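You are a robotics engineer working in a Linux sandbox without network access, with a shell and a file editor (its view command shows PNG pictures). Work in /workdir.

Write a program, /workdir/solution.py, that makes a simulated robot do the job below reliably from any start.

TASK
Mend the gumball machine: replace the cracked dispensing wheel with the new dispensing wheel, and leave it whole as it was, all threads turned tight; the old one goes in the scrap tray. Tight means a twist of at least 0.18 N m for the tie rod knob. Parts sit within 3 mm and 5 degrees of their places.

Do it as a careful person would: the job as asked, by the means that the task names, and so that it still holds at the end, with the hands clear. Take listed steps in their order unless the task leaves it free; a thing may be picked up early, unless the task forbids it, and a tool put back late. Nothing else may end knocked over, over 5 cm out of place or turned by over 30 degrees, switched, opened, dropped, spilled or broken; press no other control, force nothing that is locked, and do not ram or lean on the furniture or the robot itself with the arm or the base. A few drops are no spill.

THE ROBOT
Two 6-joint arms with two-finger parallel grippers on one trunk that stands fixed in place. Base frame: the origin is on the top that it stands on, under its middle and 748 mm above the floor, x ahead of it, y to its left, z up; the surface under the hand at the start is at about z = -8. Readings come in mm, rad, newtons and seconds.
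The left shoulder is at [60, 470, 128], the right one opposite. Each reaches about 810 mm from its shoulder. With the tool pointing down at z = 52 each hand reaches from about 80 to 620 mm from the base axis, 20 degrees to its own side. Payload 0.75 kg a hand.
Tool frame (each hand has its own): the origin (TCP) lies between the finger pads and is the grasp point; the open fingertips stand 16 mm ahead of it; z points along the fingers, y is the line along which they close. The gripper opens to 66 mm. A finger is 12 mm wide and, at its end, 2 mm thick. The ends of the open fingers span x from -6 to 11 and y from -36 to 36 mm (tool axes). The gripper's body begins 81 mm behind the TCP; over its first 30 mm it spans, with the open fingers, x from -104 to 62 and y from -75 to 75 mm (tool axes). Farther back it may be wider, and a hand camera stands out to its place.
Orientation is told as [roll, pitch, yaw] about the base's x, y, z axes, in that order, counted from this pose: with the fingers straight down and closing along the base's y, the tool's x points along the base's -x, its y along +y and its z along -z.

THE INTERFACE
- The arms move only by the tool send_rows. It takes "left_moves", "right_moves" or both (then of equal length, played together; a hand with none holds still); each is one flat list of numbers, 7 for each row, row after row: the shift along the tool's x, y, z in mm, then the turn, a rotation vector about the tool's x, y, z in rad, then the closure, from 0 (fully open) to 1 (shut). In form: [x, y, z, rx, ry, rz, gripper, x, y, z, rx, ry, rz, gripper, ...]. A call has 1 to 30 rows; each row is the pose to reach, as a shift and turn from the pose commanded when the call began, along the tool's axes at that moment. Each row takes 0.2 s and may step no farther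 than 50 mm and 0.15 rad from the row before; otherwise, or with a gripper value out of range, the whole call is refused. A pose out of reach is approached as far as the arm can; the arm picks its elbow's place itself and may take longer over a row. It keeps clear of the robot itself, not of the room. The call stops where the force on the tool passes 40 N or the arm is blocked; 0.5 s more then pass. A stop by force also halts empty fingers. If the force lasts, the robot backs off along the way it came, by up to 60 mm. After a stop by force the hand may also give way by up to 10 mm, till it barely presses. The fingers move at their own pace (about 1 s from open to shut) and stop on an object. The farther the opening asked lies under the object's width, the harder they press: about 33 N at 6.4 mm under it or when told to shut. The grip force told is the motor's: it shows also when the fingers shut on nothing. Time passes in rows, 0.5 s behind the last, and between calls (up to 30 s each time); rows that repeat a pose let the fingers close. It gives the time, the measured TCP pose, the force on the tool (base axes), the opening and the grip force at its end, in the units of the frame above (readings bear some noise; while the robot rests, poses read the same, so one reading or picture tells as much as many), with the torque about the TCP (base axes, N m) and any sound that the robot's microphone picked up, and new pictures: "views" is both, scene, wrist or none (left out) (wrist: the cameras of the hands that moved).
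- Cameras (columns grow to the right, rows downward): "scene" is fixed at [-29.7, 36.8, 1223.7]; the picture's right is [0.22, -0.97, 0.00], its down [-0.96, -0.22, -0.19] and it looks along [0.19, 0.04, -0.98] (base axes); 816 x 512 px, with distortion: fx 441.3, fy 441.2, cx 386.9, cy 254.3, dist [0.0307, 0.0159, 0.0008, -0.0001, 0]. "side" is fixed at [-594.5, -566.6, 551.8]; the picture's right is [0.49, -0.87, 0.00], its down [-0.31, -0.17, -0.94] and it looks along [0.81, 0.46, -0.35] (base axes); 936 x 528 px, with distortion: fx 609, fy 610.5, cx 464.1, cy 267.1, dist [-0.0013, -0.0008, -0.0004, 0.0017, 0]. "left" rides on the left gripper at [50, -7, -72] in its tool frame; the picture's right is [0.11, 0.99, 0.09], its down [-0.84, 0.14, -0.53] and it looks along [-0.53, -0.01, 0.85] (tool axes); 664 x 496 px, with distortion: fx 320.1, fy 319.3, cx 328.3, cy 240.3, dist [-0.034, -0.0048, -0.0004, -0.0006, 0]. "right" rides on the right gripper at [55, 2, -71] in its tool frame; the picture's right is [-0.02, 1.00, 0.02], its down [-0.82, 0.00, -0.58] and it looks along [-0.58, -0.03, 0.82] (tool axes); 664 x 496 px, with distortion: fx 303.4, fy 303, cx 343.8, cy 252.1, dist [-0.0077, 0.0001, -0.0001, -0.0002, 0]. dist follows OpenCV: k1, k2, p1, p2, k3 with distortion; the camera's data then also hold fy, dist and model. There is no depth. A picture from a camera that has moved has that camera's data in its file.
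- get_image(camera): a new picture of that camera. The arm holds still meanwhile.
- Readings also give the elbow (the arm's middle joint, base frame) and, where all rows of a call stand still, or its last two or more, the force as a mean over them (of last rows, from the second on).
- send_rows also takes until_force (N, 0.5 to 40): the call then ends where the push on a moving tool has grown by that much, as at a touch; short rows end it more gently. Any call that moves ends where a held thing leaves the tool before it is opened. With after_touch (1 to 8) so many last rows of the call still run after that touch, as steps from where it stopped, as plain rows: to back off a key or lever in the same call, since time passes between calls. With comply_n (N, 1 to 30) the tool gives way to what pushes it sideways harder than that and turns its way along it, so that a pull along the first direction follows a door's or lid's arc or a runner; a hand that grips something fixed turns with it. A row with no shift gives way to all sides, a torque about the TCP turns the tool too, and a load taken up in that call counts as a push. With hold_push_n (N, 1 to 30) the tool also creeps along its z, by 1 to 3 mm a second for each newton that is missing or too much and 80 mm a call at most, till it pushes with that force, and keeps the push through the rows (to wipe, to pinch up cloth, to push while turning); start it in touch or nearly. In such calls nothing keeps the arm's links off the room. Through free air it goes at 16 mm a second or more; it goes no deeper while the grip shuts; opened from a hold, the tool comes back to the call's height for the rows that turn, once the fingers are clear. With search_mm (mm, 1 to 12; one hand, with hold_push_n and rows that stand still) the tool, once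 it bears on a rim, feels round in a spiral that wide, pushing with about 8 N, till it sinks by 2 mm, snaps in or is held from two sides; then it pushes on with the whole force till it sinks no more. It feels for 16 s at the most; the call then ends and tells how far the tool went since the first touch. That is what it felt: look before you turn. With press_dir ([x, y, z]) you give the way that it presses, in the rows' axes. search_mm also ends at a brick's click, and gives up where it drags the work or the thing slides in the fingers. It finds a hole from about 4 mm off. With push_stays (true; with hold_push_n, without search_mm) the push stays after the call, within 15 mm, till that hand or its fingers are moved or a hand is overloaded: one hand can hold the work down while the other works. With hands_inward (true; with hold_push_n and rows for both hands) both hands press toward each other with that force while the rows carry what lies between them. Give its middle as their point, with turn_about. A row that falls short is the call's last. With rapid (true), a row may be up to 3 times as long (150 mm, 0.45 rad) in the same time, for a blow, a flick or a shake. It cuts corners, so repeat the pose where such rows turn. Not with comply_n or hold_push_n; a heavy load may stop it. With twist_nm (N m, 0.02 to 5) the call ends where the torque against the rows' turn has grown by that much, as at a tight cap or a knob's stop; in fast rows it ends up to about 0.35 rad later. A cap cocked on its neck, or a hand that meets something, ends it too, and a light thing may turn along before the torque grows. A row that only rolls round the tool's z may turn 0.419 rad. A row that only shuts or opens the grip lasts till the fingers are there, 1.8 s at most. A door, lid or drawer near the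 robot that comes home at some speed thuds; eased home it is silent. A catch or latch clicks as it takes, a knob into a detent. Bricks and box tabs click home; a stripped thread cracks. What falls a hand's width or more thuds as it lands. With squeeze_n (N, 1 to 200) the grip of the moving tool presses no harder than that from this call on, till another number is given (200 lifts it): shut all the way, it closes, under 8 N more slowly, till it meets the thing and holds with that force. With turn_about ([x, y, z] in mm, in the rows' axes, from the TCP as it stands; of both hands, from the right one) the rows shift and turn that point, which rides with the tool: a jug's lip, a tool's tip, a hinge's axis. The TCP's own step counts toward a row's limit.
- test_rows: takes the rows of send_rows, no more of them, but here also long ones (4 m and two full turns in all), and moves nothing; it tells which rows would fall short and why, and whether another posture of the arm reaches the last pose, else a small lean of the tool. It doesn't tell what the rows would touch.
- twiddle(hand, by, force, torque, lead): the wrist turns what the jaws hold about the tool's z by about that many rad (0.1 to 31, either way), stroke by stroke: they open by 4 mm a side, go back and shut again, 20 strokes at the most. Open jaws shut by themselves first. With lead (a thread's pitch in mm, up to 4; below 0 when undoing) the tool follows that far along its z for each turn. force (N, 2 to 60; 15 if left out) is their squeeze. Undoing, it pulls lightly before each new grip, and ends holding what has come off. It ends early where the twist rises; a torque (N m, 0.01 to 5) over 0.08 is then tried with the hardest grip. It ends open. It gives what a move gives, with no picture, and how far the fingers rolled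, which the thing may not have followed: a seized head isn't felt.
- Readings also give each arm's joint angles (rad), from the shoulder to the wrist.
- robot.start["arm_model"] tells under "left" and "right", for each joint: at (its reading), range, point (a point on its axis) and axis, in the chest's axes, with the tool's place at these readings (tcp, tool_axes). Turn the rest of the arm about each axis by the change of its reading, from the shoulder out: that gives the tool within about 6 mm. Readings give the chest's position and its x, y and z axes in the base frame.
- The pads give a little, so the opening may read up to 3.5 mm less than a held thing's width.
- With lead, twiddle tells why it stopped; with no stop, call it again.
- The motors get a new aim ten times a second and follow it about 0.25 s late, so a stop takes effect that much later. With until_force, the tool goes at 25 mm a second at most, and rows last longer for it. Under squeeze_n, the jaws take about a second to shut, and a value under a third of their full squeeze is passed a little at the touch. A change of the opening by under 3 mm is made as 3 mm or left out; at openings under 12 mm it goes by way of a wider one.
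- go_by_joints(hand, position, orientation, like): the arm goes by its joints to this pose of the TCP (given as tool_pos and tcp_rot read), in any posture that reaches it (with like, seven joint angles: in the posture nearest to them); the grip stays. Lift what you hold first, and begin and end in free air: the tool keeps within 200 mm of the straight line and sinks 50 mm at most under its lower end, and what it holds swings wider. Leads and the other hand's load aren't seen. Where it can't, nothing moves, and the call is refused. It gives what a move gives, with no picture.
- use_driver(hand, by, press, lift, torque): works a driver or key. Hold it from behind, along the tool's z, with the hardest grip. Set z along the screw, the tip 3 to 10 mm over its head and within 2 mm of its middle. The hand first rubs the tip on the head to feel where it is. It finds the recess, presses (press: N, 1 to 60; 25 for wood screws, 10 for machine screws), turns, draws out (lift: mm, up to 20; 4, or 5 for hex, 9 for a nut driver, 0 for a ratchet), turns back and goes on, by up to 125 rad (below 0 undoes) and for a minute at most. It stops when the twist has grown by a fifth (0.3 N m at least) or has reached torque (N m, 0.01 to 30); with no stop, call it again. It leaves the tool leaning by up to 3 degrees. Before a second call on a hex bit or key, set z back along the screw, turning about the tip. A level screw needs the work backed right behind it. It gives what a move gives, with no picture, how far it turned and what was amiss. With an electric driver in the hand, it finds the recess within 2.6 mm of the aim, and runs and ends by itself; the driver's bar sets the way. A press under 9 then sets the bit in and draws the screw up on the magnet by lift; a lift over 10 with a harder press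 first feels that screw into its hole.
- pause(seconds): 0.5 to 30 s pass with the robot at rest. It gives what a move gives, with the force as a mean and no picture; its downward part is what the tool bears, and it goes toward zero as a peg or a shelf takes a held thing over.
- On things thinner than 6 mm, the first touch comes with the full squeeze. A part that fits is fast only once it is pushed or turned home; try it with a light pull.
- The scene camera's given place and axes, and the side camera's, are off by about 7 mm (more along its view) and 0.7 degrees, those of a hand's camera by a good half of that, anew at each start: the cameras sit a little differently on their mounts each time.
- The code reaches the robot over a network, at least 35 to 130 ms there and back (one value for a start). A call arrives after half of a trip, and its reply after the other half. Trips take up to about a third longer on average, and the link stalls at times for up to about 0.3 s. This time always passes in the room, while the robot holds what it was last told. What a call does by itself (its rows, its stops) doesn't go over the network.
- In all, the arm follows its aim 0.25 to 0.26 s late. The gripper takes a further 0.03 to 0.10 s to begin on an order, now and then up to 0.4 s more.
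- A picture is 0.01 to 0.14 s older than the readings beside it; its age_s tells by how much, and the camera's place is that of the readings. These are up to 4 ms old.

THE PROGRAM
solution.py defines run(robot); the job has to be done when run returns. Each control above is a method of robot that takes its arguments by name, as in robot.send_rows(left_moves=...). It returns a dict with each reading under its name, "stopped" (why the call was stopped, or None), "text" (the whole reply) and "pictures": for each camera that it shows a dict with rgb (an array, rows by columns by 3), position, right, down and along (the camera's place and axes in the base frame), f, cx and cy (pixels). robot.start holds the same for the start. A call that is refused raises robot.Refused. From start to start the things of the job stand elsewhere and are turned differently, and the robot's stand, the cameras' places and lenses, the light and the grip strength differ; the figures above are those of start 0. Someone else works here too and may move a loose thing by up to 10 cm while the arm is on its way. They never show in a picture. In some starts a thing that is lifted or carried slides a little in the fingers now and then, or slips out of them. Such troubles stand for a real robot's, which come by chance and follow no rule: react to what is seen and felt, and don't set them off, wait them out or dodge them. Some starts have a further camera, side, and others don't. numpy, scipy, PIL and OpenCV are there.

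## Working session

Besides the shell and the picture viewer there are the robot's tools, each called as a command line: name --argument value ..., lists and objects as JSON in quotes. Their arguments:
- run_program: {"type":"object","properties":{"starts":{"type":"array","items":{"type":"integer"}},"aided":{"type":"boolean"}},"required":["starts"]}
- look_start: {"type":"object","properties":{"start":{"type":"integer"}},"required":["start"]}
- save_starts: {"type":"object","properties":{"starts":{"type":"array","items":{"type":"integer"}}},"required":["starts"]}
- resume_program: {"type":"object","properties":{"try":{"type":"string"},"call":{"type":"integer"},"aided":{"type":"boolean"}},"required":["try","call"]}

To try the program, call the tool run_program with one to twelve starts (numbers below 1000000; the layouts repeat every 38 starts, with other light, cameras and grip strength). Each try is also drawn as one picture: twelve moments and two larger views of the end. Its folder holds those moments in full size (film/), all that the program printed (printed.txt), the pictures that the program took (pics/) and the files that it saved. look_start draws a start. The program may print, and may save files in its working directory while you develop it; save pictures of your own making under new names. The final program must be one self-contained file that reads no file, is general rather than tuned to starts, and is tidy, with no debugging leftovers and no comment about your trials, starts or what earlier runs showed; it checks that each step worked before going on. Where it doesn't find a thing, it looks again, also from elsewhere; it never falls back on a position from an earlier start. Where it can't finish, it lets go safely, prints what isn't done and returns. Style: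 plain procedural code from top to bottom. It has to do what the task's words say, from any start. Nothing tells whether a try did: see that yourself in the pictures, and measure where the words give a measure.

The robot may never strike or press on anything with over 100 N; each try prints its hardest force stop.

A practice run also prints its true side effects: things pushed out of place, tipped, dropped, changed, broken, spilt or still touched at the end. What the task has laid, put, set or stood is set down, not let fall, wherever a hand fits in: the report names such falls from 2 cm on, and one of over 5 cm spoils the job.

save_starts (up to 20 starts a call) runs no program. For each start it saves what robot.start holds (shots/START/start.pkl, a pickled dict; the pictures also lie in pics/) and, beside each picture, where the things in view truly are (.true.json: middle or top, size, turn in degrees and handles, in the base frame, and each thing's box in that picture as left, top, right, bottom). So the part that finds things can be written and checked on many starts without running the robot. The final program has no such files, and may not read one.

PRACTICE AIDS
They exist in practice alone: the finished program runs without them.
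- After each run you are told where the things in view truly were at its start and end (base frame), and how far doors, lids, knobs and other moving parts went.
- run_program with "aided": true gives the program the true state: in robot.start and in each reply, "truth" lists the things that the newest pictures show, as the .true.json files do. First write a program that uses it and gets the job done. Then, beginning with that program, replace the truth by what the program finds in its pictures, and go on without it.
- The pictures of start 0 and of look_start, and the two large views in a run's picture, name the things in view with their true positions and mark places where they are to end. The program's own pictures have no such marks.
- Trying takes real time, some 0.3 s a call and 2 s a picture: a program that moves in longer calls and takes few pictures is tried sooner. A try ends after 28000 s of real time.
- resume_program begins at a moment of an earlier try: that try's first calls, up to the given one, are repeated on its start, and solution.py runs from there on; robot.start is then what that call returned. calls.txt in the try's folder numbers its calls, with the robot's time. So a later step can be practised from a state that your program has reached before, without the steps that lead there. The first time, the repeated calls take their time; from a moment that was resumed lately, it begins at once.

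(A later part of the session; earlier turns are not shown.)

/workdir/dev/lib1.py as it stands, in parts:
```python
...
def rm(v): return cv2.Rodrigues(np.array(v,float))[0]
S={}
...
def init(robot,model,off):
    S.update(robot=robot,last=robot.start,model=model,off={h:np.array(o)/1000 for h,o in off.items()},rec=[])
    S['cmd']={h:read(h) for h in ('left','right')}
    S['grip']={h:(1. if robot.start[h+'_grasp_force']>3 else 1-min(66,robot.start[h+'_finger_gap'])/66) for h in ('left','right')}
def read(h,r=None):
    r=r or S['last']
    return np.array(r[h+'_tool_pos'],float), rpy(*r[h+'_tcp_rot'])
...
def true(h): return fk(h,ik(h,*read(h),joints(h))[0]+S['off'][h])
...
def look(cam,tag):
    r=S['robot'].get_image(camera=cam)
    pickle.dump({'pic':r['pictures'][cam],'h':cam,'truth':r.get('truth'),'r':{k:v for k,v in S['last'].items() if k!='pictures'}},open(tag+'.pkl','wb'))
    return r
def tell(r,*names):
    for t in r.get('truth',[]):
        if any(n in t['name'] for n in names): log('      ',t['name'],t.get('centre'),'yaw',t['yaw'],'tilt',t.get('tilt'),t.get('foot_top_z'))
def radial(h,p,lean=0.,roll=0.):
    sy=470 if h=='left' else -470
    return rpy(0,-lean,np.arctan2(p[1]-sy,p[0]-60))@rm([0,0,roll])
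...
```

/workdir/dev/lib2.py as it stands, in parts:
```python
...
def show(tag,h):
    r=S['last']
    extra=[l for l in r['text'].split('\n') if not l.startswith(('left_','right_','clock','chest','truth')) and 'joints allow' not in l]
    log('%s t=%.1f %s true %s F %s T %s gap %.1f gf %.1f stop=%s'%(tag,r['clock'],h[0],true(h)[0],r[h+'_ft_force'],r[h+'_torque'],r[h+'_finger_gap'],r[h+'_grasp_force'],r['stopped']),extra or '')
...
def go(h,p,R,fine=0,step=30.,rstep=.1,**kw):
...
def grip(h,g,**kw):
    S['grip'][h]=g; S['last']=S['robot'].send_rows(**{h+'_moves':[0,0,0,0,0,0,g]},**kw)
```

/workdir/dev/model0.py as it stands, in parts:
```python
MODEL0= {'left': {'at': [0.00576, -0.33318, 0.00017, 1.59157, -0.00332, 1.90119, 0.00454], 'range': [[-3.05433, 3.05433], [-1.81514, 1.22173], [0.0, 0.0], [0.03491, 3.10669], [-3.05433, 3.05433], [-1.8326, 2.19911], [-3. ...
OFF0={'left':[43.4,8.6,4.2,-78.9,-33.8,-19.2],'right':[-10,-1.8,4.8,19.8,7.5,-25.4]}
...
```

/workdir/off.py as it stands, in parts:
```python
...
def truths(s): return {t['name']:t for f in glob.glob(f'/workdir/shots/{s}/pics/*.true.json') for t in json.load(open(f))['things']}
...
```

```bash
cd /workdir && cat dev/lib1.py dev/lib2.py dev/e8.py && cut -c1-300 dev/model0.py && cat off.py mach.py pm.py mont.py
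```

```text
import numpy as np, cv2, pickle, time
from scipy.spatial.transform import Rotation as Rot
np.set_printoptions(precision=1,suppress=True,linewidth=200)
R0=np.diag([-1.,1.,-1.]); Z=np.array([0,0,1.])
def rpy(r,p,y): return Rot.from_euler('xyz',[r,p,y]).as_matrix()@R0
def rv(R): return Rot.from_matrix(R).as_rotvec()
def rm(v): return cv2.Rodrigues(np.array(v,float))[0]
S={}
def log(*a):
    with open('log.txt','a') as f: print(*a,file=f)
def init(robot,model,off):
    S.update(robot=robot,last=robot.start,model=model,off={h:np.array(o)/1000 for h,o in off.items()},rec=[])
    S['cmd']={h:read(h) for h in ('left','right')}
    S['grip']={h:(1. if robot.start[h+'_grasp_force']>3 else 1-min(66,robot.start[h+'_finger_gap'])/66) for h in ('left','right')}
def read(h,r=None):
    r=r or S['last']
    return np.array(r[h+'_tool_pos'],float), rpy(*r[h+'_tcp_rot'])
def joints(h,r=None):
    r=r or S['last']; return np.delete(r[h+'_joint angles'],2)
def true(h): return fk(h,ik(h,*read(h),joints(h))[0]+S['off'][h])
def show(tag,h):
    r=S['last']; p,R=read(h); pc,Rc=S['cmd'][h]
    extra=[l for l in r['text'].split('\n') if not l.startswith(('left_','right_','clock','chest','truth')) and 'joints allow' not in l]
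    log('%s t=%.1f %s true %s err %s %s F %s T %s gap %.1f gf %.1f stop=%s'%(tag,r['clock'],h[0],true(h)[0],p-pc,np.degrees(rv(R@Rc.T)),r[h+'_ft_force'],r[h+'_torque'],r[h+'_finger_gap'],r[h+'_grasp_force'],r['stopped']),extra or '')
def rows(h,poses,**kw):
    p0,Rc=S['cmd'][h]; out=[]
    for p,R in poses: out+=[*(Rc.T@(p-p0)),*rv(Rc.T@R),S['grip'][h]]
    r=S['last']=S['robot'].send_rows(**{h+'_moves':[float(x) for x in out]},**kw)
    S['cmd'][h]=read(h) if r['stopped'] or 'out of reach' in r['text'] else poses[-1]
    S['rec'].append((h,S['cmd'][h],{k:v for k,v in r.items() if k!='pictures'}))
    return r
def move(h,p,R,step=30.,rstep=.12,**kw):
    p0,Rc=S['cmd'][h]; w=rv(Rc.T@R)
    n=max(1,int(np.ceil(max(np.linalg.norm(p-p0)/step,np.linalg.norm(w)/rstep))))
    P=[(p0+(p-p0)*i/n,Rc@rm(w*i/n)) for i in range(1,n+1)]
    for i in range(0,n,30):
        r=rows(h,P[i:i+30],**kw)
        if r['stopped']: break
    return r
def go(h,p,R,fine=0,keep=False,**kw):
    q,e=ik(h,np.array(p,float),R,joints(h)); assert e<.1,(p,e)
    pr,Rr=fk(h,q-S['off'][h])
    for i in range(fine+1):
        pm,Rm=read(h); pc,Rc=S['cmd'][h]
        if i and np.linalg.norm(pm-pr)<.6: break
        r=move(h,pc+pr-pm,Rr@Rm.T@Rc,**kw) if i or keep else move(h,pr,Rr,**kw)
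        if r['stopped']: break
    return i
def grip(h,g,**kw):
    S['grip'][h]=g; return rows(h,[S['cmd'][h]],**kw)
def look(cam,tag):
    r=S['robot'].get_image(camera=cam)
    pickle.dump({'pic':r['pictures'][cam],'h':cam,'truth':r.get('truth'),'r':{k:v for k,v in S['last'].items() if k!='pictures'}},open(tag+'.pkl','wb'))
    return r
def tell(r,*names):
    for t in r.get('truth',[]):
        if any(n in t['name'] for n in names): log('      ',t['name'],t.get('centre'),'yaw',t['yaw'],'tilt',t.get('tilt'),t.get('foot_top_z'))
def radial(h,p,lean=0.,roll=0.):
    sy=470 if h=='left' else -470
    return rpy(0,-lean,np.arctan2(p[1]-sy,p[0]-60))@rm([0,0,roll])
def fk(h,q,frames=False):
    m=S['model'][h]; R=np.eye(3); t=np.zeros(3); ax=[];pt=[]
    for j in range(7):
        a=np.array(m['axis'][j]); p=np.array(m['point'][j])+[0,0,127.9]
        if j==2: continue
        a=a/np.linalg.norm(a)
        ax.append(R@a); pt.append(R@p+t)
        Rj=rm(a*(q[j-(j>2)]-m['at'][j])); t=t+R@(p-Rj@p); R=R@Rj
    P=R@(np.array(m['tcp'])+[0,0,127.9])+t; Rt=R@Rot.from_matrix(np.array(m['tool_axes']).T).as_matrix()
    if frames: return P,Rt,np.array([np.r_[np.cross(a,P-p),a] for a,p in zip(ax,pt)]).T
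    return P,Rt
def ik(h,p,R,q):
    q=np.array(q,float)
    for i in range(100):
        P,Rt,J=fk(h,q,True); e=np.r_[p-P,rv(R@Rt.T)*300]; J[3:]*=300
        if np.abs(e).max()<1e-3: break
        d=np.linalg.solve(J.T@J+4*np.eye(6),J.T@e); q+=d*min(1,.3/np.abs(d).max())
    return q,np.abs(e).max()
PLAY=np.array([4.5,7,8.5,2.3,2.5,5])/1000
def qread(h): return ik(h,*read(h),joints(h))[0]
def show(tag,h):
    r=S['last']
    extra=[l for l in r['text'].split('\n') if not l.startswith(('left_','right_','clock','chest','truth')) and 'joints allow' not in l]
    log('%s t=%.1f %s true %s F %s T %s gap %.1f gf %.1f stop=%s'%(tag,r['clock'],h[0],true(h)[0],r[h+'_ft_force'],r[h+'_torque'],r[h+'_finger_gap'],r[h+'_grasp_force'],r['stopped']),extra or '')
def drive(h,Q,**kw):
    q0=qread(h); lag=S.setdefault('lag',{}).setdefault(h,np.zeros(6)); p0,R0_=fk(h,q0+lag)
    out=[];prev=q0
    for q in Q:
        q=q-S['off'][h]; d=q-prev; mv=np.abs(d)>.0012
        lag=np.where(mv,np.sign(d)*PLAY,lag); prev=np.where(mv,q,prev)
        p,R=fk(h,prev+lag); out+=[*(R0_.T@(p-p0)),*rv(R0_.T@R),S['grip'][h]]
    r=S['last']=S['robot'].send_rows(**{h+'_moves':[float(x) for x in out]},**kw)
    S['lag'][h]=np.zeros(6) if r['stopped'] else np.clip(prev+lag-qread(h),-PLAY,PLAY)
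    return r
def go(h,p,R,fine=0,step=30.,rstep=.1,**kw):
    p=np.array(p,float)
    for i in range(fine+1):
        p0,Rc=true(h); w=rv(Rc.T@R)
        if i and np.linalg.norm(p-p0)<.7: break
        n=max(1,int(np.ceil(max(np.linalg.norm(p-p0)/step,np.linalg.norm(w)/rstep))))
        q=joints(h); Q=[]
        for k in range(1,n+1):
            q,e=ik(h,p0+(p-p0)*k/n,Rc@rm(w*k/n),q); assert e<.1,(p,e); Q.append(q)
        for k in range(0,n,30):
            r=drive(h,Q[k:k+30],**kw)
            if r['stopped']: show('STOP',h); return -1
        if fine: log('    fine',i,true(h)[0]-p,np.degrees(rv(true(h)[1]@R.T)))
    return i
def grip(h,g,**kw):
    S['grip'][h]=g; S['last']=S['robot'].send_rows(**{h+'_moves':[0,0,0,0,0,0,g]},**kw)
def run(robot):
    init(robot,MODEL0,OFF0)
    h='right'; S['grip'][h]=0; K=np.array([195.5,-29,268.])
    go(h,K+[-10,-30,45],true(h)[1]); p=np.array([150,-200,250.]); go(h,p+[0,0,60],radial(h,p,.7)); go(h,p,radial(h,p,.7))
    h='left'
    for i,(p,l) in enumerate((([200,270,200],0),([190,290,120],.5),([200,270,100],0),([200,200,200],.5))):
        go(h,p,radial(h,p,l)); look(h,'block%d'%i)
    R=radial(h,K,.8); G=K+[0,0,-6]-R[:,2]*5
    go(h,G-R[:,2]*120,R); look(h,'k0'); go(h,G-R[:,2]*50,R,1); look(h,'k1'); go(h,G,R,3,step=8); show('at',h); look(h,'k2')
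    grip(h,1.); show('shut',h); tell(look(h,'k3'),'rod'); look('right','k3r')
    p,R=true(h)
    for i,dz in enumerate((30,90,140)):
        go(h,p+[0,0,dz],R,step=6); show('up',h); tell(look(h,'r%d'%i),'rod','lid')
    look('right','r3r')
    p=np.array([205,262,330.]); go(h,[200,100,400],radial(h,[200,100],.8));go(h,p,radial(h,p,.8)); p[2]=220; go(h,p,radial(h,p,.8)); show('over',h); tell(look(h,'r4'),'rod')
    h='right'; R=radial(h,K,.5); G=np.array([195.5,-29,237.])-R[:,2]*8
    go(h,G-R[:,2]*110,R); look(h,'l0'); go(h,G-R[:,2]*45,R,1); look(h,'l1'); go(h,G,R,3,step=8); show('at',h); look(h,'l2')
    grip(h,1.); show('shut',h); tell(look(h,'l3'),'lid'); p,R=true(h)
    for i,dz in enumerate((20,50)):
        go(h,p+[0,0,dz],R,step=6); show('up',h); tell(look(h,'l%d'%(i+4)),'globe','lid')
    p=np.array([215,-180,290.]); R=radial(h,p,.5); go(h,p,R); p[2]=45; go(h,p,R); tell(look(h,'l6'),'lid')
    for z in (35,30,25,20,15):
        p[2]=z; go(h,p,R,step=3); show('down',h)
    tell(look(h,'l7'),'lid'); grip(h,0); p,R=true(h); go(h,p-R[:,2]*45,R); tell(look(h,'l8'),'lid'); p[2]=290; go(h,p,R)
    R=radial(h,K,.5); G=np.array([195.5,-29,222.])
    go(h,G-R[:,2]*110,R); look(h,'g0'); go(h,G-R[:,2]*50,R); look(h,'g1'); go(h,G+[0,0,45],radial(h,K,0)); look(h,'g2')
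    R=radial(h,K,.9); go(h,G-R[:,2]*80,R); look(h,'g3')
MODEL0= {'left': {'at': [0.00576, -0.33318, 0.00017, 1.59157, -0.00332, 1.90119, 0.00454], 'range': [[-3.05433, 3.05433], [-1.81514, 1.22173], [0.0, 0.0], [0.03491, 3.10669], [-3.05433, 3.05433], [-1.8326, 2.19911], [-3.05433, 3.05433]], 'point': [[60.0, 470.0, -48.0], [60.0, 470.0, 0.0], [60.0, 470
OFF0={'left':[43.4,8.6,4.2,-78.9,-33.8,-19.2],'right':[-10,-1.8,4.8,19.8,7.5,-25.4]}
def roll(h,a,dz=0,step=.3,**kw):
    n=int(np.ceil(abs(a)/step)); out=[]
    for i in range(1,n+1): out+=[0,0,dz*i/n,0,0,a*i/n,S['grip'][h]]
    S['last']=S['robot'].send_rows(**{h+'_moves':[float(x) for x in out]},**kw); return S['last']
import pickle,sys,json,glob,time
def src(*n):
    for f in n: exec(compile(open(f'/workdir/dev/{f}.py').read(),f,'exec'),globals())
src('a_geo','b_shapes','c_see')
np.set_printoptions(precision=2,suppress=True,linewidth=200)
def begin(start):
    KNOWN.clear(); STATE.update(mount={},held={}); load_arms(start); KNOWN['size']=np.array([1.])
    return {c:make_view(c,p) for c,p in start['pictures'].items()}
def shot(s): return pickle.load(open(f'/workdir/shots/{s}/start.pkl','rb'))
def truths(s): return {t['name']:t for f in glob.glob(f'/workdir/shots/{s}/pics/*.true.json') for t in json.load(open(f))['things']}
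def draw(targets,k=1,gamma=.75):
    view=targets[0][0]
    im=cv2.resize((255*(view['rgb']/255.)**gamma).astype(np.uint8),None,fx=k,fy=k,interpolation=cv2.INTER_CUBIC)
    for v,name,shapes in targets:
        for pieces,tone in shapes:
            sp,n=outline(view,name,pieces)
            for p in project(view,apply(to_camera(view,name),sp)): cv2.circle(im,tuple(((p+.5)*k*8-4).astype(int)),7,(0,255,0),-1,cv2.LINE_AA,3)
    return im
def sheet(ims,cols,w,out='/workdir/pics/c.png',labels=None):
    h=w*ims[0].shape[0]//ims[0].shape[1]; W=np.zeros((h*-(-len(ims)//cols),w*cols,3),np.uint8)
    for i,im in enumerate(ims):
        t=cv2.resize(im,(w,h),interpolation=cv2.INTER_AREA if im.shape[1]>w else cv2.INTER_CUBIC)
        if labels: cv2.putText(t,str(labels[i]),(3,14),0,.45,(255,255,0),1,cv2.LINE_AA)
        W[i//cols*h:i//cols*h+h,i%cols*w:i%cols*w+w]=t
    cv2.imwrite(out,W[...,::-1])
def geofit(worlds,g,gsig,rounds=6,reach=3):
    """worlds: list of (arm, known, priors, [(view,name,fn)]) with fn(g)->shapes; shared geometry g by Schur complement."""
    from scipy.spatial import cKDTree
    g=np.array(g,float); g0=g.copy(); gsig=np.array(gsig,float)+1e-9
    for it in range(rounds):
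        H=np.diag(1/gsig**2); b=(g-g0)/gsig**2; E=[]; rc=reach if np.isscalar(reach) else reach[it]
        for arm,known,priors,items in worlds:
            STATE['arm']=arm; KNOWN.clear(); KNOWN.update(known)
            fit([(v,n,fn(g)) for v,n,fn in items],priors,0,(rc,))
            free=[(k,i) for k,(_,sp) in priors.items() for i in np.flatnonzero(sp)]; sp=np.array([priors[k][1][i] for k,i in free],float)
            n=len(g); m=len(free); A=np.zeros((n+m,n+m)); a=np.zeros(n+m); A[n:,n:]=np.eye(m); a[n:]=np.array([KNOWN[k][i]-priors[k][0][i] for k,i in free])/sp
            for v,name,fn in items:
                s=match(v,name,fn(g),rc)
                if len(s['pairs'])<5: continue
                e=misfit(s); E+=list(e); P=s['pairs'][:,:3].copy()
                V=lambda g: np.concatenate([p for pieces,_ in fn(g) for p,_ in pieces]); V0=V(g)
                # locate each spot on a vertex pair of one piece
                I,J_=[],[]; o=0
                for pieces,_ in fn(g):
                    for p,_ in pieces:
                        hl=cv2.convexHull(np.clip(project(v,apply(to_camera(v,name),p)),-4000,4000).astype(np.float32),returnPoints=False)[:,0]+o; o+=len(p); I+=list(hl); J_+=list(np.roll(hl,-1))
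                I=np.array(I);J_=np.array(J_); d=V0[J_]-V0[I]; f=np.clip(((P[:,None]-V0[I])*d).sum(2)/((d*d).sum(1)+1e-12),0,1)
                k=np.linalg.norm(V0[I]+f[...,None]*d-P[:,None],axis=2).argmin(1); f=f[np.arange(len(k)),k][:,None]
                J=np.zeros((len(e),n+m+3))
                for c in range(n):
                    if gsig[c]<1e-6: continue
                    g[c]+=.01; dV=V(g)-V0; g[c]-=.01
                    s['pairs'][:,:3]=P+dV[I[k]]*(1-f)+dV[J_[k]]*f; J[:,c]=(misfit(s)-e)*100
                s['pairs'][:,:3]=P
                for c,(key,i) in enumerate(free):
                    if key in (name,'size',v['camera'],v['held'].get(name)):
                        KNOWN[key][i]+=1e-3*sp[c]; J[:,n+c]=(misfit(s)-e)*1e3; KNOWN[key][i]-=1e-3*sp[c]
                if name!='fingers' and v['held'].get(name)!=v['camera']:
                    X=apply(to_camera(v,name),P)
                    for c in range(3): J[:,c-3]=((project(v,X+.5*np.eye(3)[c])-project(v,X))*s['pairs'][:,3:5]).sum(1)
                w=1/(1+(e/(rc/2.5))**2)**2/2.25; F=J.T@(J*w[:,None]); r=J.T@(e*w); pl=F[:-3,-3:]@np.linalg.inv(F[-3:,-3:]+np.eye(3))
                A+=F[:-3,:-3]-pl@F[-3:,:-3]; a+=r[:-3]-pl@r[-3:]
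            Kk=A[:n,n:]@np.linalg.inv(A[n:,n:]); H+=A[:n,:n]-Kk@A[n:,:n]; b+=a[:n]-Kk@a[n:]
        g-=np.linalg.solve(H,b)
        print(it,'med',round(np.median(np.abs(E)),3),'in',round(np.mean(np.abs(E)<1.2),3),g,flush=True)
    print('sd',np.sqrt(np.diag(np.linalg.inv(H))))
    return g
exec(open('off.py').read())
def mshape(g):
    fw,fc,fh,fw2,bw,bc,tw,tc,th,cr,ch,rr,rh,lr,l0,l1,br,b1,nr,n0,n1,bch=g
    body=[(slab((fw,fw,fc,0),(fw2,fw2,fc,fh),(bw,bw,bc,17)),1),(slab((bw,bw,bc,17),(tw,tw,tc,th)),1),
          (slab((27,14,1,10),(27,14,1,97))+[0,-72,0],-1),
          (lathe((cr,th),(cr,ch),(rr-1,rh)),1),(lathe((rr,rh),(rr,rh+5)),0),
          (lathe((rr+1.5,rh+6),(rr+1.5,131),(63,152),(65,170),(61,190),(50,205),(36,212)),-1)]
    top=[(lathe((nr+6,n0-3),(lr+4,l0-2),(lr+4,l1+4),(br+4,b1+3)),0),(lathe((nr,n0),(nr,n1)),1),(lathe((nr+1,n1),(nr+1,l0)),-1),
         (lathe((lr,l0),(lr,l1),(lr-1.5,l1+1.5),(br,l1+3)),1),(lathe((br,l1+3),(br,b1-bch),(br-bch,b1)),1),(lathe((16.5,b1),(16.5,b1+23)),-1)]
    return [(body+top,redness)]
G=np.array([74,25,10,74,64,18,57,16,103,56,118,53,120,35.5,221,232,19,249,30.5,211,216,1.])
OFF={0:([43.4,8.6,4.2,-78.9,-33.8,-19.2],[-10,-1.8,4.8,19.8,7.5,-25.4]),2:([7.3,.6,-2.9,-26.1,1.9,90],[-14,-1.7,1.8,35.1,1.7,-44.5]),16:([1.8,-2.1,-2.8,-23.1,31.1,6.5],[-10.1,-6.5,-4.8,31.1,7.3,-34.6])}
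SP=[.02,.01,.01,.04,.03,.05,3.5,3,3.5,.004,.004,.004]
def world(s,g):
    D=pickle.load(open(f'runs/004_start{s}/log.pkl','rb')); begin(D['start']); T=truths(s); k=T['tie rod knob']; z=T['scrap tray']['foot_top_z'][0]
    KNOWN['machine']=np.array([*k['centre'][:2],z,0,0,np.radians(k['yaw'])]); KNOWN['size'][0]=(k['foot_top_z'][1]-z)/271
    pr={h:(np.zeros(12),SP) for h in HANDS}; pr['machine']=(KNOWN['machine'].copy(),[.3,.3,.3,0,0,.005]); pr['size']=(KNOWN['size'].copy(),[.002])
    items=[]
    for i,l in enumerate(D['log']):
        note(l['r']); v=make_view(l['h'],l['pic'])
        if i%26==0:
            KNOWN[l['h']][:6]=np.array(OFF[s][i//26])/1000
            fit([(v,'fingers',[(finger_shape(v['gap']),darkness)])],{l['h']:(np.zeros(12),[0]*6+SP[6:])},30,(20,10,5,3))
        if i%26<2: items.append((v,'fingers',lambda g,gap=v['gap']:[(finger_shape(gap),darkness)]))
        if i%26<16: items.append((v,'machine',mshape))
    a=fit([(v,n,f(g)) for v,n,f in items],pr,12); print(a)
    return (STATE['arm'],dict(KNOWN),pr,items)
if __name__=='__main__':
    worlds=[world(s,G) for s in (0,2,16)]
    g=geofit(worlds,G,[5]*21+[.5],7,[8,6,4,3,3,3,3]); ims=[]
    for arm,k,pr,items in worlds:
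        STATE['arm']=arm; KNOWN.update(k)
        for h in HANDS: print(KNOWN[h]*np.r_[[1e3]*6,1,1,1,[1e3]*3])
        for v,n,f in (items[4],items[-9]): ims.append(draw([(v,n,f(g))],2))
    sheet(ims,3,600)
import sys,pickle
from PIL import Image, ImageDraw
# usage: pm.py folder cols width crop tags...
d,cols,w,crop=sys.argv[1],int(sys.argv[2]),int(sys.argv[3]),sys.argv[4]; fs=sys.argv[5:]
box=tuple(map(int,crop.split(','))) if ',' in crop else (0,0,664,496)
h=w*(box[3]-box[1])//(box[2]-box[0])
W=Image.new('RGB',(w*cols,h*((len(fs)+cols-1)//cols)))
for i,f in enumerate(fs):
    im=Image.fromarray(pickle.load(open(f'runs/{d}/{f}.pkl','rb'))['pic']['rgb']).crop(box).resize((w,h),Image.LANCZOS)
    ImageDraw.Draw(im).text((2,2),f,fill=(255,255,0)); W.paste(im,((i%cols)*w,(i//cols)*h))
W.save('pics/c.png')
import sys
from PIL import Image, ImageDraw
# usage: mont.py out cols width files...
out,cols,w=sys.argv[1],int(sys.argv[2]),int(sys.argv[3]); fs=sys.argv[4:]
h=w*3//4
W=Image.new('RGB',(w*cols,h*((len(fs)+cols-1)//cols)))
for i,f in enumerate(fs):
    box=None
    if ':' in f: f,b=f.split(':'); box=tuple(map(int,b.split(',')))
    im=Image.open(f).convert('RGB')
    if box: im=im.crop(box)
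    k=min(w/im.width,h/im.height)
    im=im.resize((int(im.width*k),int(im.height*k)),Image.LANCZOS)
    ImageDraw.Draw(im).text((2,2),f.replace('runs/','').replace('pics/',''),fill=(255,255,0))
    W.paste(im,((i%cols)*w,(i//cols)*h))
W.save(out)
```

View /workdir/pics/c.png

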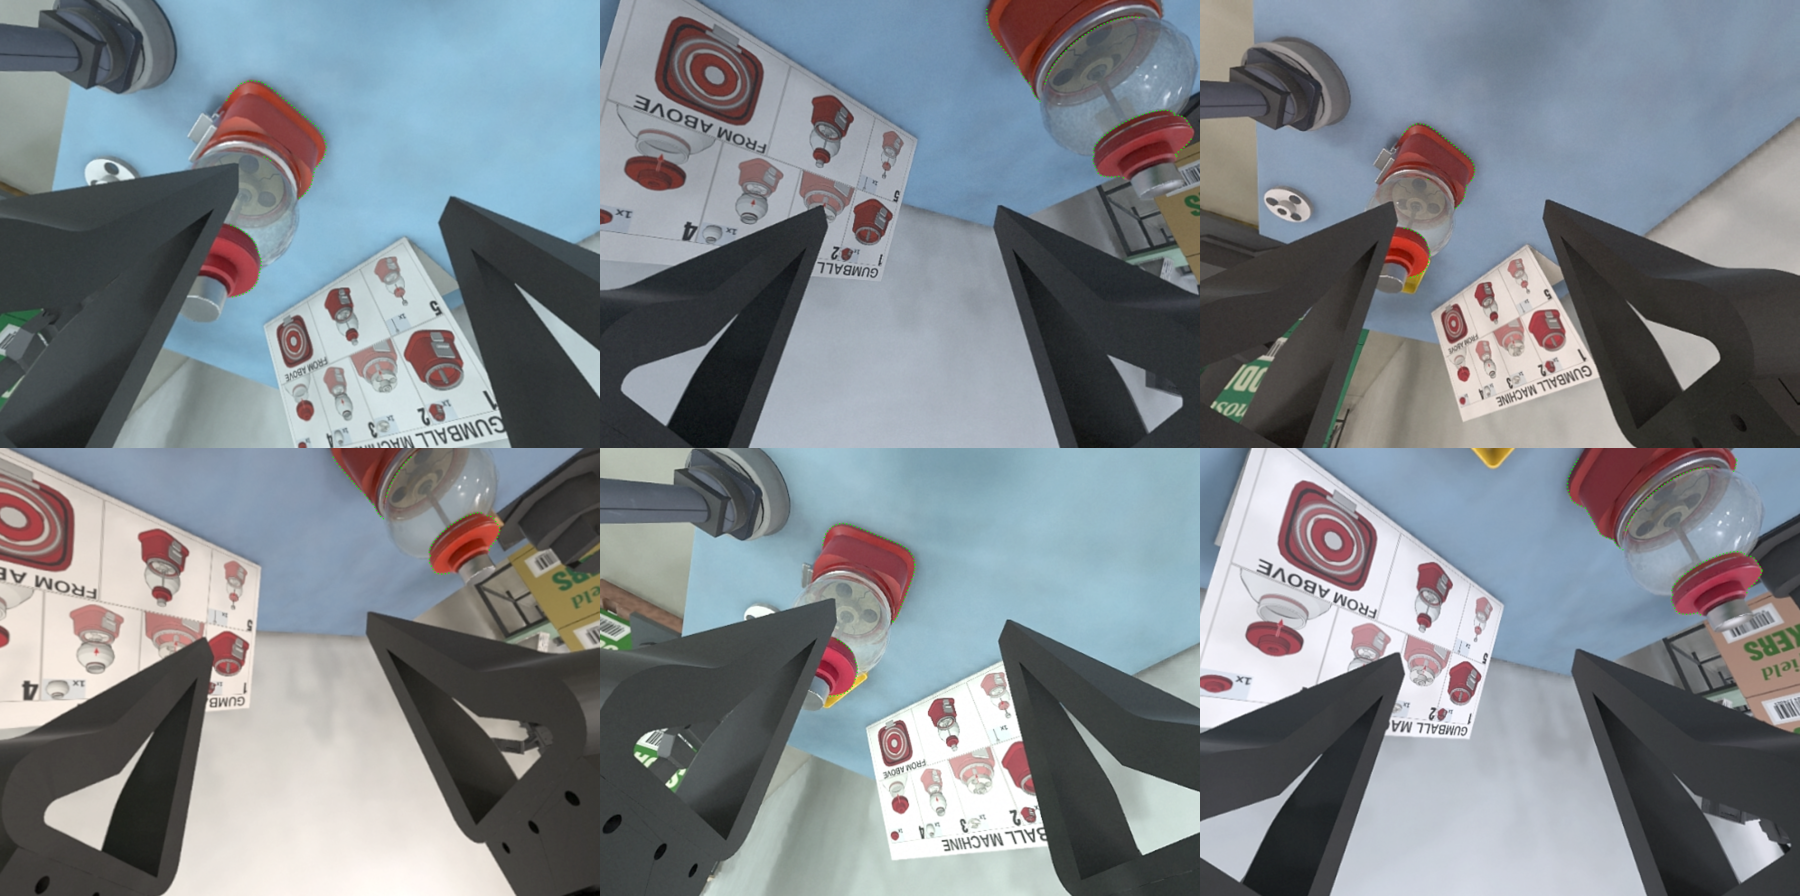

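```bash
cd /workdir && python3 pm.py 010_start0 3 620 - g0 g1 g2 g3 l3 l6 block1 block2 r4 && cat start0/pics/000_scene.json | head -c 600; python3 - <<'E'
exec(open('/workdir/off.py').read())
for k,t in truths(0).items(): print(t)
E
```

```text
{"position": [-29.7, 36.8, 1223.7], "right": [0.2234, -0.9747, 0.0], "down": [-0.9565, -0.2192, -0.1922], "along": [0.1874, 0.0429, -0.9814], "f": 441.3, "cx": 386.9, "cy": 254.3, "fy": 441.2, "dist": [0.0307, 0.0159, 0.0008, -0.0001, 0], "model": "radial", "age_s": 0.042}{'name': 'new dispensing wheel', 'centre': [32.0, -213.0, 9.0], 'size': [83.0, 83.0, 32.0], 'yaw': -104.0, 'tilt': 0, 'foot_top_z': [-8.0, 25.0]}
{'name': 'machine globe', 'centre': [196.0, -27.0, 161.0], 'size': [126.0, 122.0, 121.0], 'yaw': -96.0, 'tilt': 0, 'foot_top_z': [101.0, 222.0]}
{'name': 'machine lid', 'centre': [196.0, -27.0, 227.0], 'size': [71.0, 71.0, 28.0], 'yaw': -96.0, 'tilt': 0, 'foot_top_z': [213.0, 241.0]}
{'name': 'tie rod knob', 'centre': [196.0, -27.0, 186.0], 'size': [31.0, 31.0, 154.0], 'yaw': -96.0, 'tilt': 0, 'foot_top_z': [109.0, 263.0]}
{'name': 'cracked dispensing wheel', 'centre': [196.0, -27.0, 102.0], 'size': [83.0, 83.0, 32.0], 'yaw': -96.0, 'tilt': 0, 'foot_top_z': [85.0, 118.0]}
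{'name': 'gum scrap', 'top': [213.0, -340.0, -4.0], 'size': [137.0, 113.0], 'yaw': -79.0}
{'name': 'scrap tray', 'centre': [213.0, -340.0, 9.0], 'size': [142.0, 119.0, 34.0], 'yaw': -79.0, 'tilt': 0, 'foot_top_z': [-8.0, 26.0]}
{'name': 'machine leaflet', 'centre': [538.0, -232.0, 117.0], 'size': [396.0, 182.0, 250.0], 'yaw': -98.0, 'tilt': 0, 'foot_top_z': [-8.0, 243.0], 'box': [-32, 185, -1, 225]}
```

View /workdir/pics/c.png

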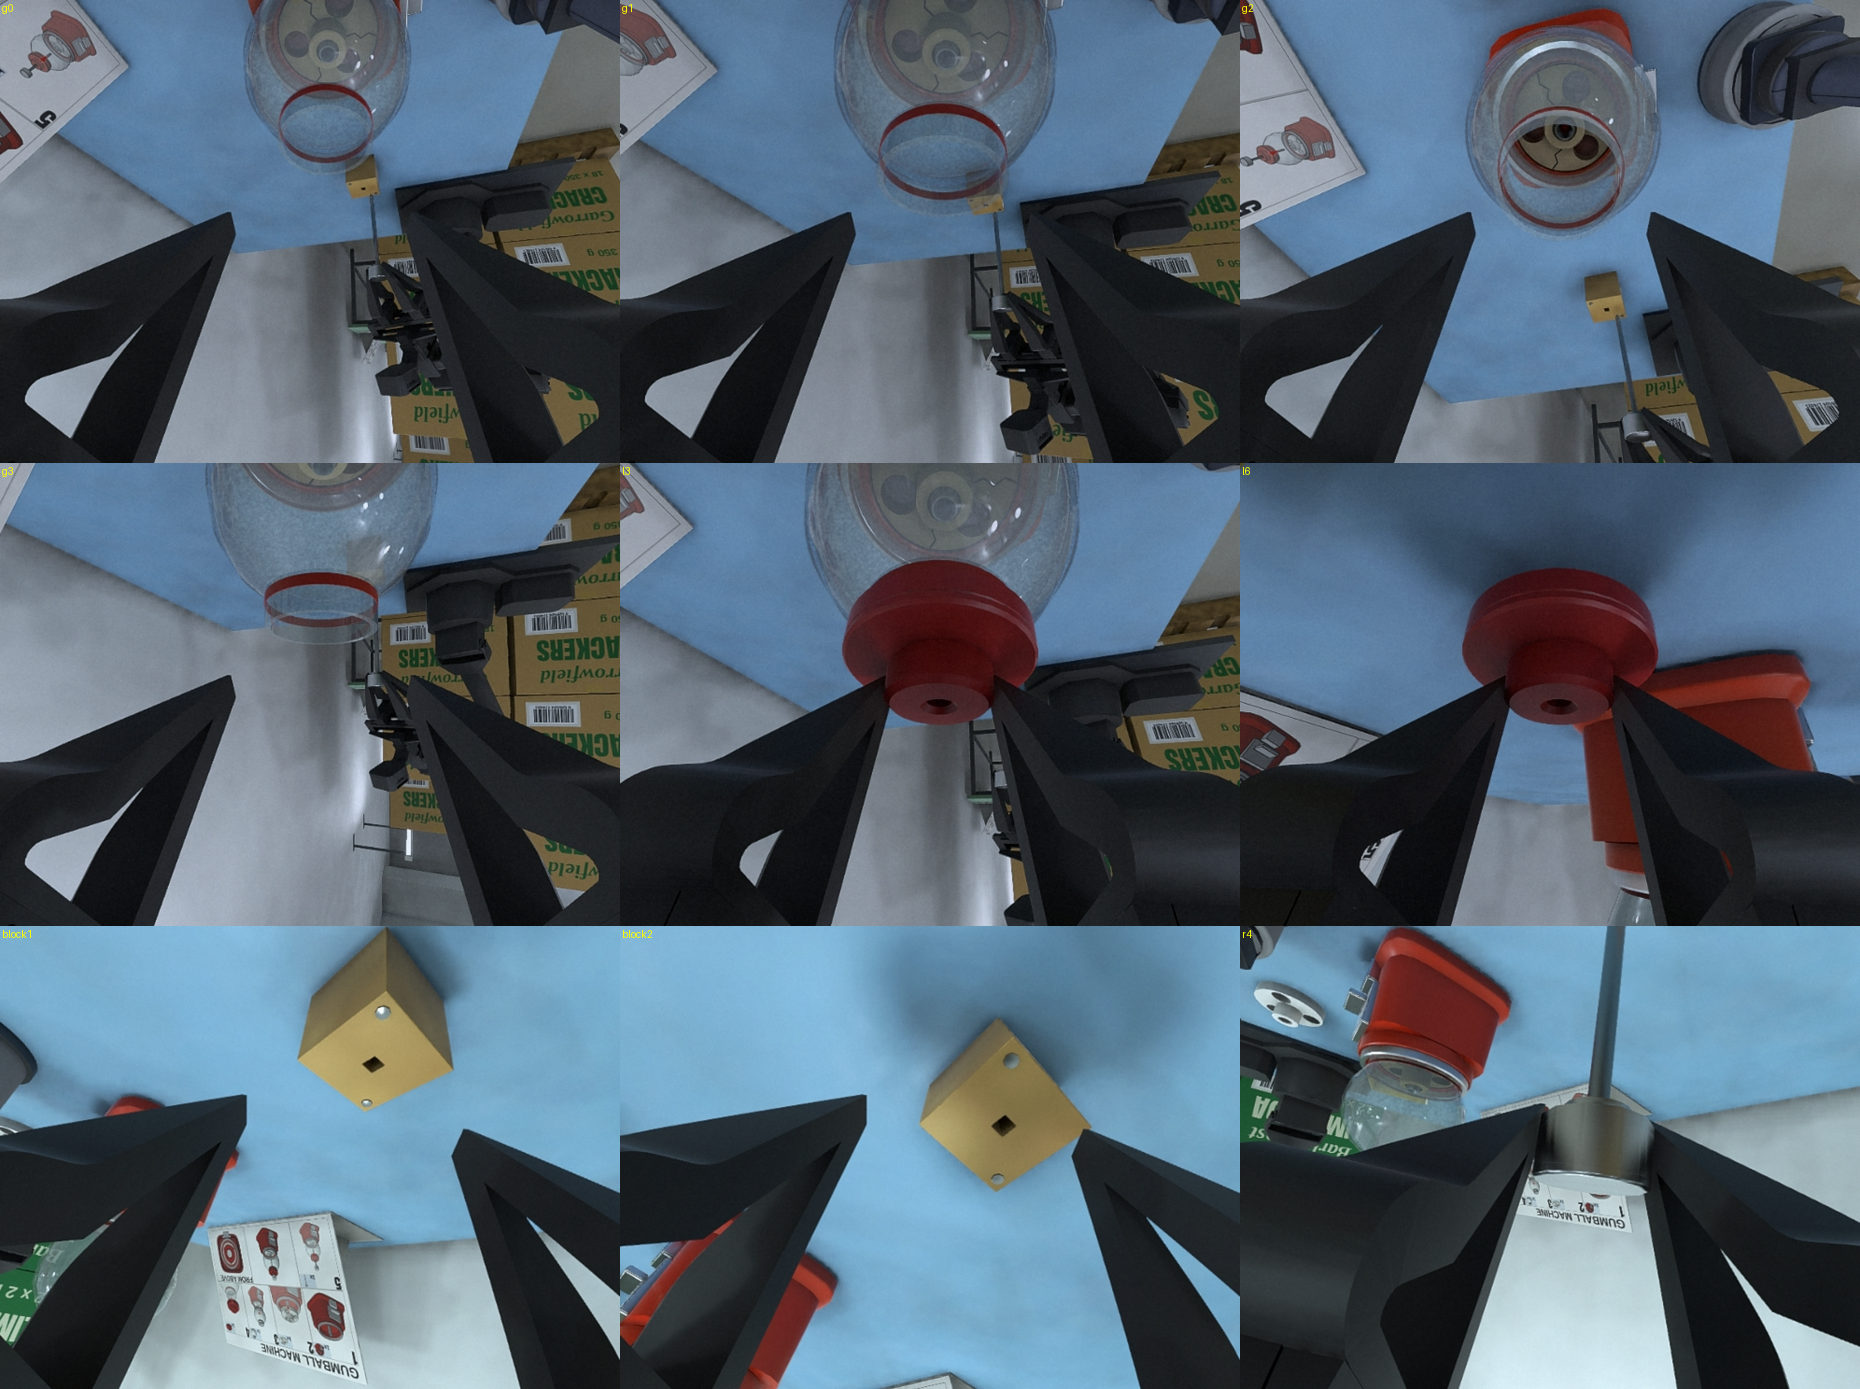

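View /workdir/start0/pics/000_scene.png

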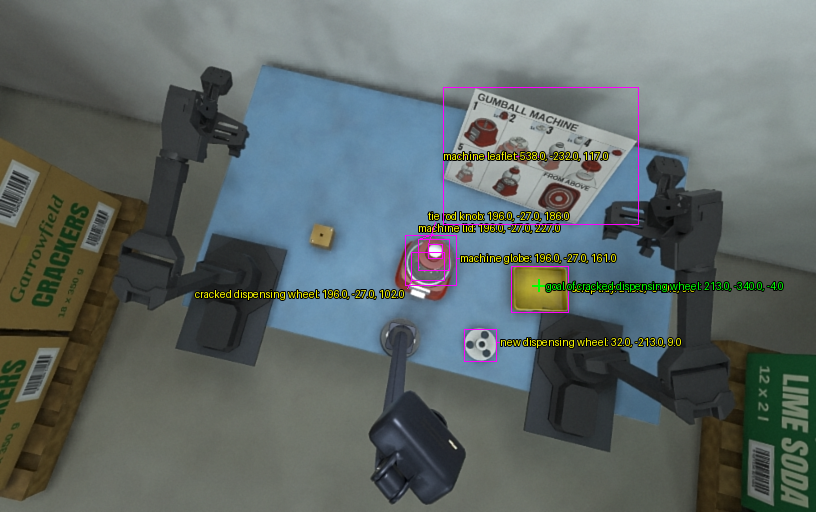

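```bash
cd /workdir && sed -i "s/^OFF0=.*/OFF0={'left':[36.07,12.18,-1.19,-75.61,-30.35,-27.8],'right':[-10.75,-3.32,2.8,19.47,5.78,-27.4]}/" dev/model0.py && cat > dev/e9.py <<'E'
def run(robot):
    init(robot,MODEL0,OFF0)
    h='right'; S['grip'][h]=0; K=np.array([195.5,-29.3,215.])
    R=radial(h,K,.5); G=K-R[:,2]*8-R[:,0]*3; fw=R[:,2]*[1,1,0]; fw/=np.linalg.norm(fw)
    go(h,G-fw*45+Z*20,R); go(h,G-fw*35+Z*6,R,2); look(h,'g4'); go(h,G,R,2,step=6); show('at',h); tell(look(h,'g5'),'globe')
    grip(h,1.); show('shut',h); tell(look(h,'g6'),'globe'); p,R=true(h)
    for i,dz in enumerate((15,35,60)):
        go(h,p+[0,0,dz],R,step=5); show('up',h); tell(look(h,'g%d'%(i+7)),'globe','wheel')
    look('left','g9l'); look('side','g9s')
    p=np.array([365,-10,275.]); R=radial(h,p,.5); go(h,p,R); look('left','g10l'); p[2]=135; go(h,p,R); tell(look(h,'g10'),'globe')
    for z in (125,120,116,112,108,104):
        p[2]=z; go(h,p,R,step=3); show('down',h)
    tell(look(h,'g11'),'globe'); grip(h,0); p,R=true(h); go(h,p-R[:,2]*45,R); tell(look(h,'g12'),'globe'); go(h,p-R[:,2]*130,R); look(h,'g13')
    K=np.array([195.5,-29.3,118.])
    for i,(l,d,az) in enumerate(((0,150,0),(0,60,0),(.3,100,0),(.6,60,0),(.5,80,.6),(.5,80,-.6),(-.2,70,0))):
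        R=rm(Z*az)@radial(h,K,l); p=K-R[:,2]*d+R[:,0]*d*.5; go(h,p,R); look(h,'m%d'%i)
    W=np.array([32,-213,25.])
    go(h,[150,-200,220],radial(h,[150,-200],0))
    for i,(l,d,az) in enumerate(((0,120,0),(0,50,0),(.5,50,0),(.3,80,-.6),(-.3,70,0))):
        R=rm(Z*az)@radial(h,W,l); p=W-R[:,2]*d+R[:,0]*d*.5; go(h,p,R); look(h,'w%d'%i)
    go(h,[150,-200,220],radial(h,[150,-200],0))
    R=radial(h,K,.2); go(h,K+Z*60,R); look('scene','s0')
E
cat dev/lib1.py dev/lib2.py dev/model0.py dev/e9.py > solution.py
```

```text
(no output)
```

resume_program --try "010_start0" --call 202 --aided true

```text
start 0: the program ran to its end; ended at 308 s after 61 calls; force stops 0; side effects: gum rod is still touched; picture: runs/011_start0/film.png
truly, at the start (base frame, mm): new dispensing wheel middle [32.0, -213.0, 9.0], turned -104.0 degrees; machine globe middle [196.0, -27.0, 161.0], turned -96.0 degrees; machine lid middle [196.0, -27.0, 227.0], turned -96.0 degrees; tie rod knob middle [196.0, -27.0, 186.0], turned -96.0 degrees; cracked dispensing wheel middle [196.0, -27.0, 102.0], turned -96.0 degrees; gum scrap top [213.0, -340.0, -4.0], turned -79.0 degrees; scrap tray middle [213.0, -340.0, 9.0], turned -79.0 degrees; machine leaflet middle [538.0, -232.0, 117.0], turned -98.0 degrees
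truly, at the end (base frame, mm): new dispensing wheel middle [32.0, -213.0, 9.0], turned -104.0 degrees; machine globe middle [366.0, -7.0, 53.0], turned -113.0 degrees; machine lid middle [220.0, -171.0, 6.0], turned -104.0 degrees; tie rod knob middle [204.0, 260.0, 147.0], turned 114.0 degrees; cracked dispensing wheel middle [196.0, -29.0, 102.0], turned -96.0 degrees; gum scrap top [213.0, -340.0, -4.0], turned -79.0 degrees; machine body middle [190.0, -29.0, 57.0], turned -96.0 degrees; scrap tray middle [213.0, -340.0, 9.0], turned -79.0 degrees; machine leaflet middle [538.0, -232.0, 117.0], turned -98.0 degrees
```

```bash
cd /workdir && cat runs/011_start0/log.txt && python3 pm.py 011_start0 3 620 - g5 g6 g9 g9l g11 g13 m1 m3 w2
```

```text
    fine 0 [0.2 0.5 0.1] [-0.3  0.4 -0.2]
    fine 0 [1.1 2.2 1.6] [ 0.3  0.1 -0.1]
    fine 1 [ 0.7  2.5 -1.1] [-0.2 -0.1  0.2]
    fine 2 [-0.8  0.2 -0.9] [-0.1  0.  -0.1]
at t=256.0 r true [194.3 -30.2 222.5] F [1.9, 4.2, 1.4] T [-0.07, -0.06, 0.04] gap 65.9 gf 0.1 stop=None 
       machine globe [196.0, -30.0, 161.0] yaw -96.0 tilt 0 [101.0, 222.0]
shut t=257.6 r true [194.3 -30.3 222.6] F [1.2, 1.2, 0.0] T [0.2, -0.13, -0.01] gap 62.0 gf 33.0 stop=None 
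       machine globe [194.0, -30.0, 161.0] yaw -96.0 tilt 0 [101.0, 222.0]
up t=258.8 r true [194.1 -30.9 236.6] F [0.2, -0.5, -3.5] T [0.07, -0.06, 0.03] gap 62.0 gf 32.3 stop=None 
       new dispensing wheel [32.0, -213.0, 9.0] yaw -104.0 tilt 0 [-8.0, 25.0]
       machine globe [195.0, -31.0, 175.0] yaw -96.0 tilt 0 [114.0, 236.0]
       cracked dispensing wheel [196.0, -29.0, 102.0] yaw -96.0 tilt 0 [85.0, 118.0]
up t=260.5 r true [193.  -30.1 256.1] F [0.4, 0.0, -3.1] T [-0.03, -0.02, 0.01] gap 62.0 gf 32.8 stop=None 
       new dispensing wheel [32.0, -213.0, 9.0] yaw -104.0 tilt 0 [-8.0, 25.0]
       machine globe [193.0, -30.0, 195.0] yaw -96.0 tilt 1 [133.0, 256.0]
       cracked dispensing wheel [196.0, -29.0, 102.0] yaw -96.0 tilt 0 [85.0, 118.0]
up t=262.4 r true [194.1 -30.9 286.2] F [-1.1, -4.1, -4.4] T [0.05, 0.02, 0.05] gap 62.0 gf 33.0 stop=None 
       new dispensing wheel [32.0, -213.0, 9.0] yaw -104.0 tilt 0 [-8.0, 25.0]
       machine globe [195.0, -30.0, 225.0] yaw -96.0 tilt 1 [163.0, 287.0]
       cracked dispensing wheel [196.0, -29.0, 102.0] yaw -96.0 tilt 0 [85.0, 118.0]
       machine globe [368.0, -10.0, 73.0] yaw -113.0 tilt 1 [11.0, 134.0]
down t=267.6 r true [365.   -9.2 123.8] F [0.1, 0.3, -0.2] T [-0.08, 0.03, 0.01] gap 62.0 gf 32.7 stop=None 
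down t=268.6 r true [363.9  -8.1 118.1] F [-0.6, 1.0, -0.5] T [-0.08, 0.03, -0.03] gap 62.0 gf 32.7 stop=None 
down t=269.6 r true [364.7  -9.5 115.4] F [1.7, 3.6, -0.2] T [-0.11, 0.16, -0.09] gap 62.0 gf 32.6 stop=None 
down t=270.6 r true [366.2  -8.8 114.9] F [-0.4, 0.5, 5.1] T [0.06, 0.24, 0.12] gap 62.0 gf 32.9 stop=None 
down t=271.8 r true [366.6  -8.2 114.7] F [0.6, -1.9, 10.7] T [0.21, 0.18, 0.12] gap 62.0 gf 32.8 stop=None 
down t=273.1 r true [366.7  -8.3 114.8] F [-1.6, -1.7, 14.6] T [-0.01, 0.02, 0.02] gap 62.0 gf 32.9 stop=None 
       machine globe [367.0, -7.0, 53.0] yaw -113.0 tilt 0 [-8.0, 114.0]
       machine globe [366.0, -7.0, 53.0] yaw -113.0 tilt 0 [-8.0, 114.0]
```

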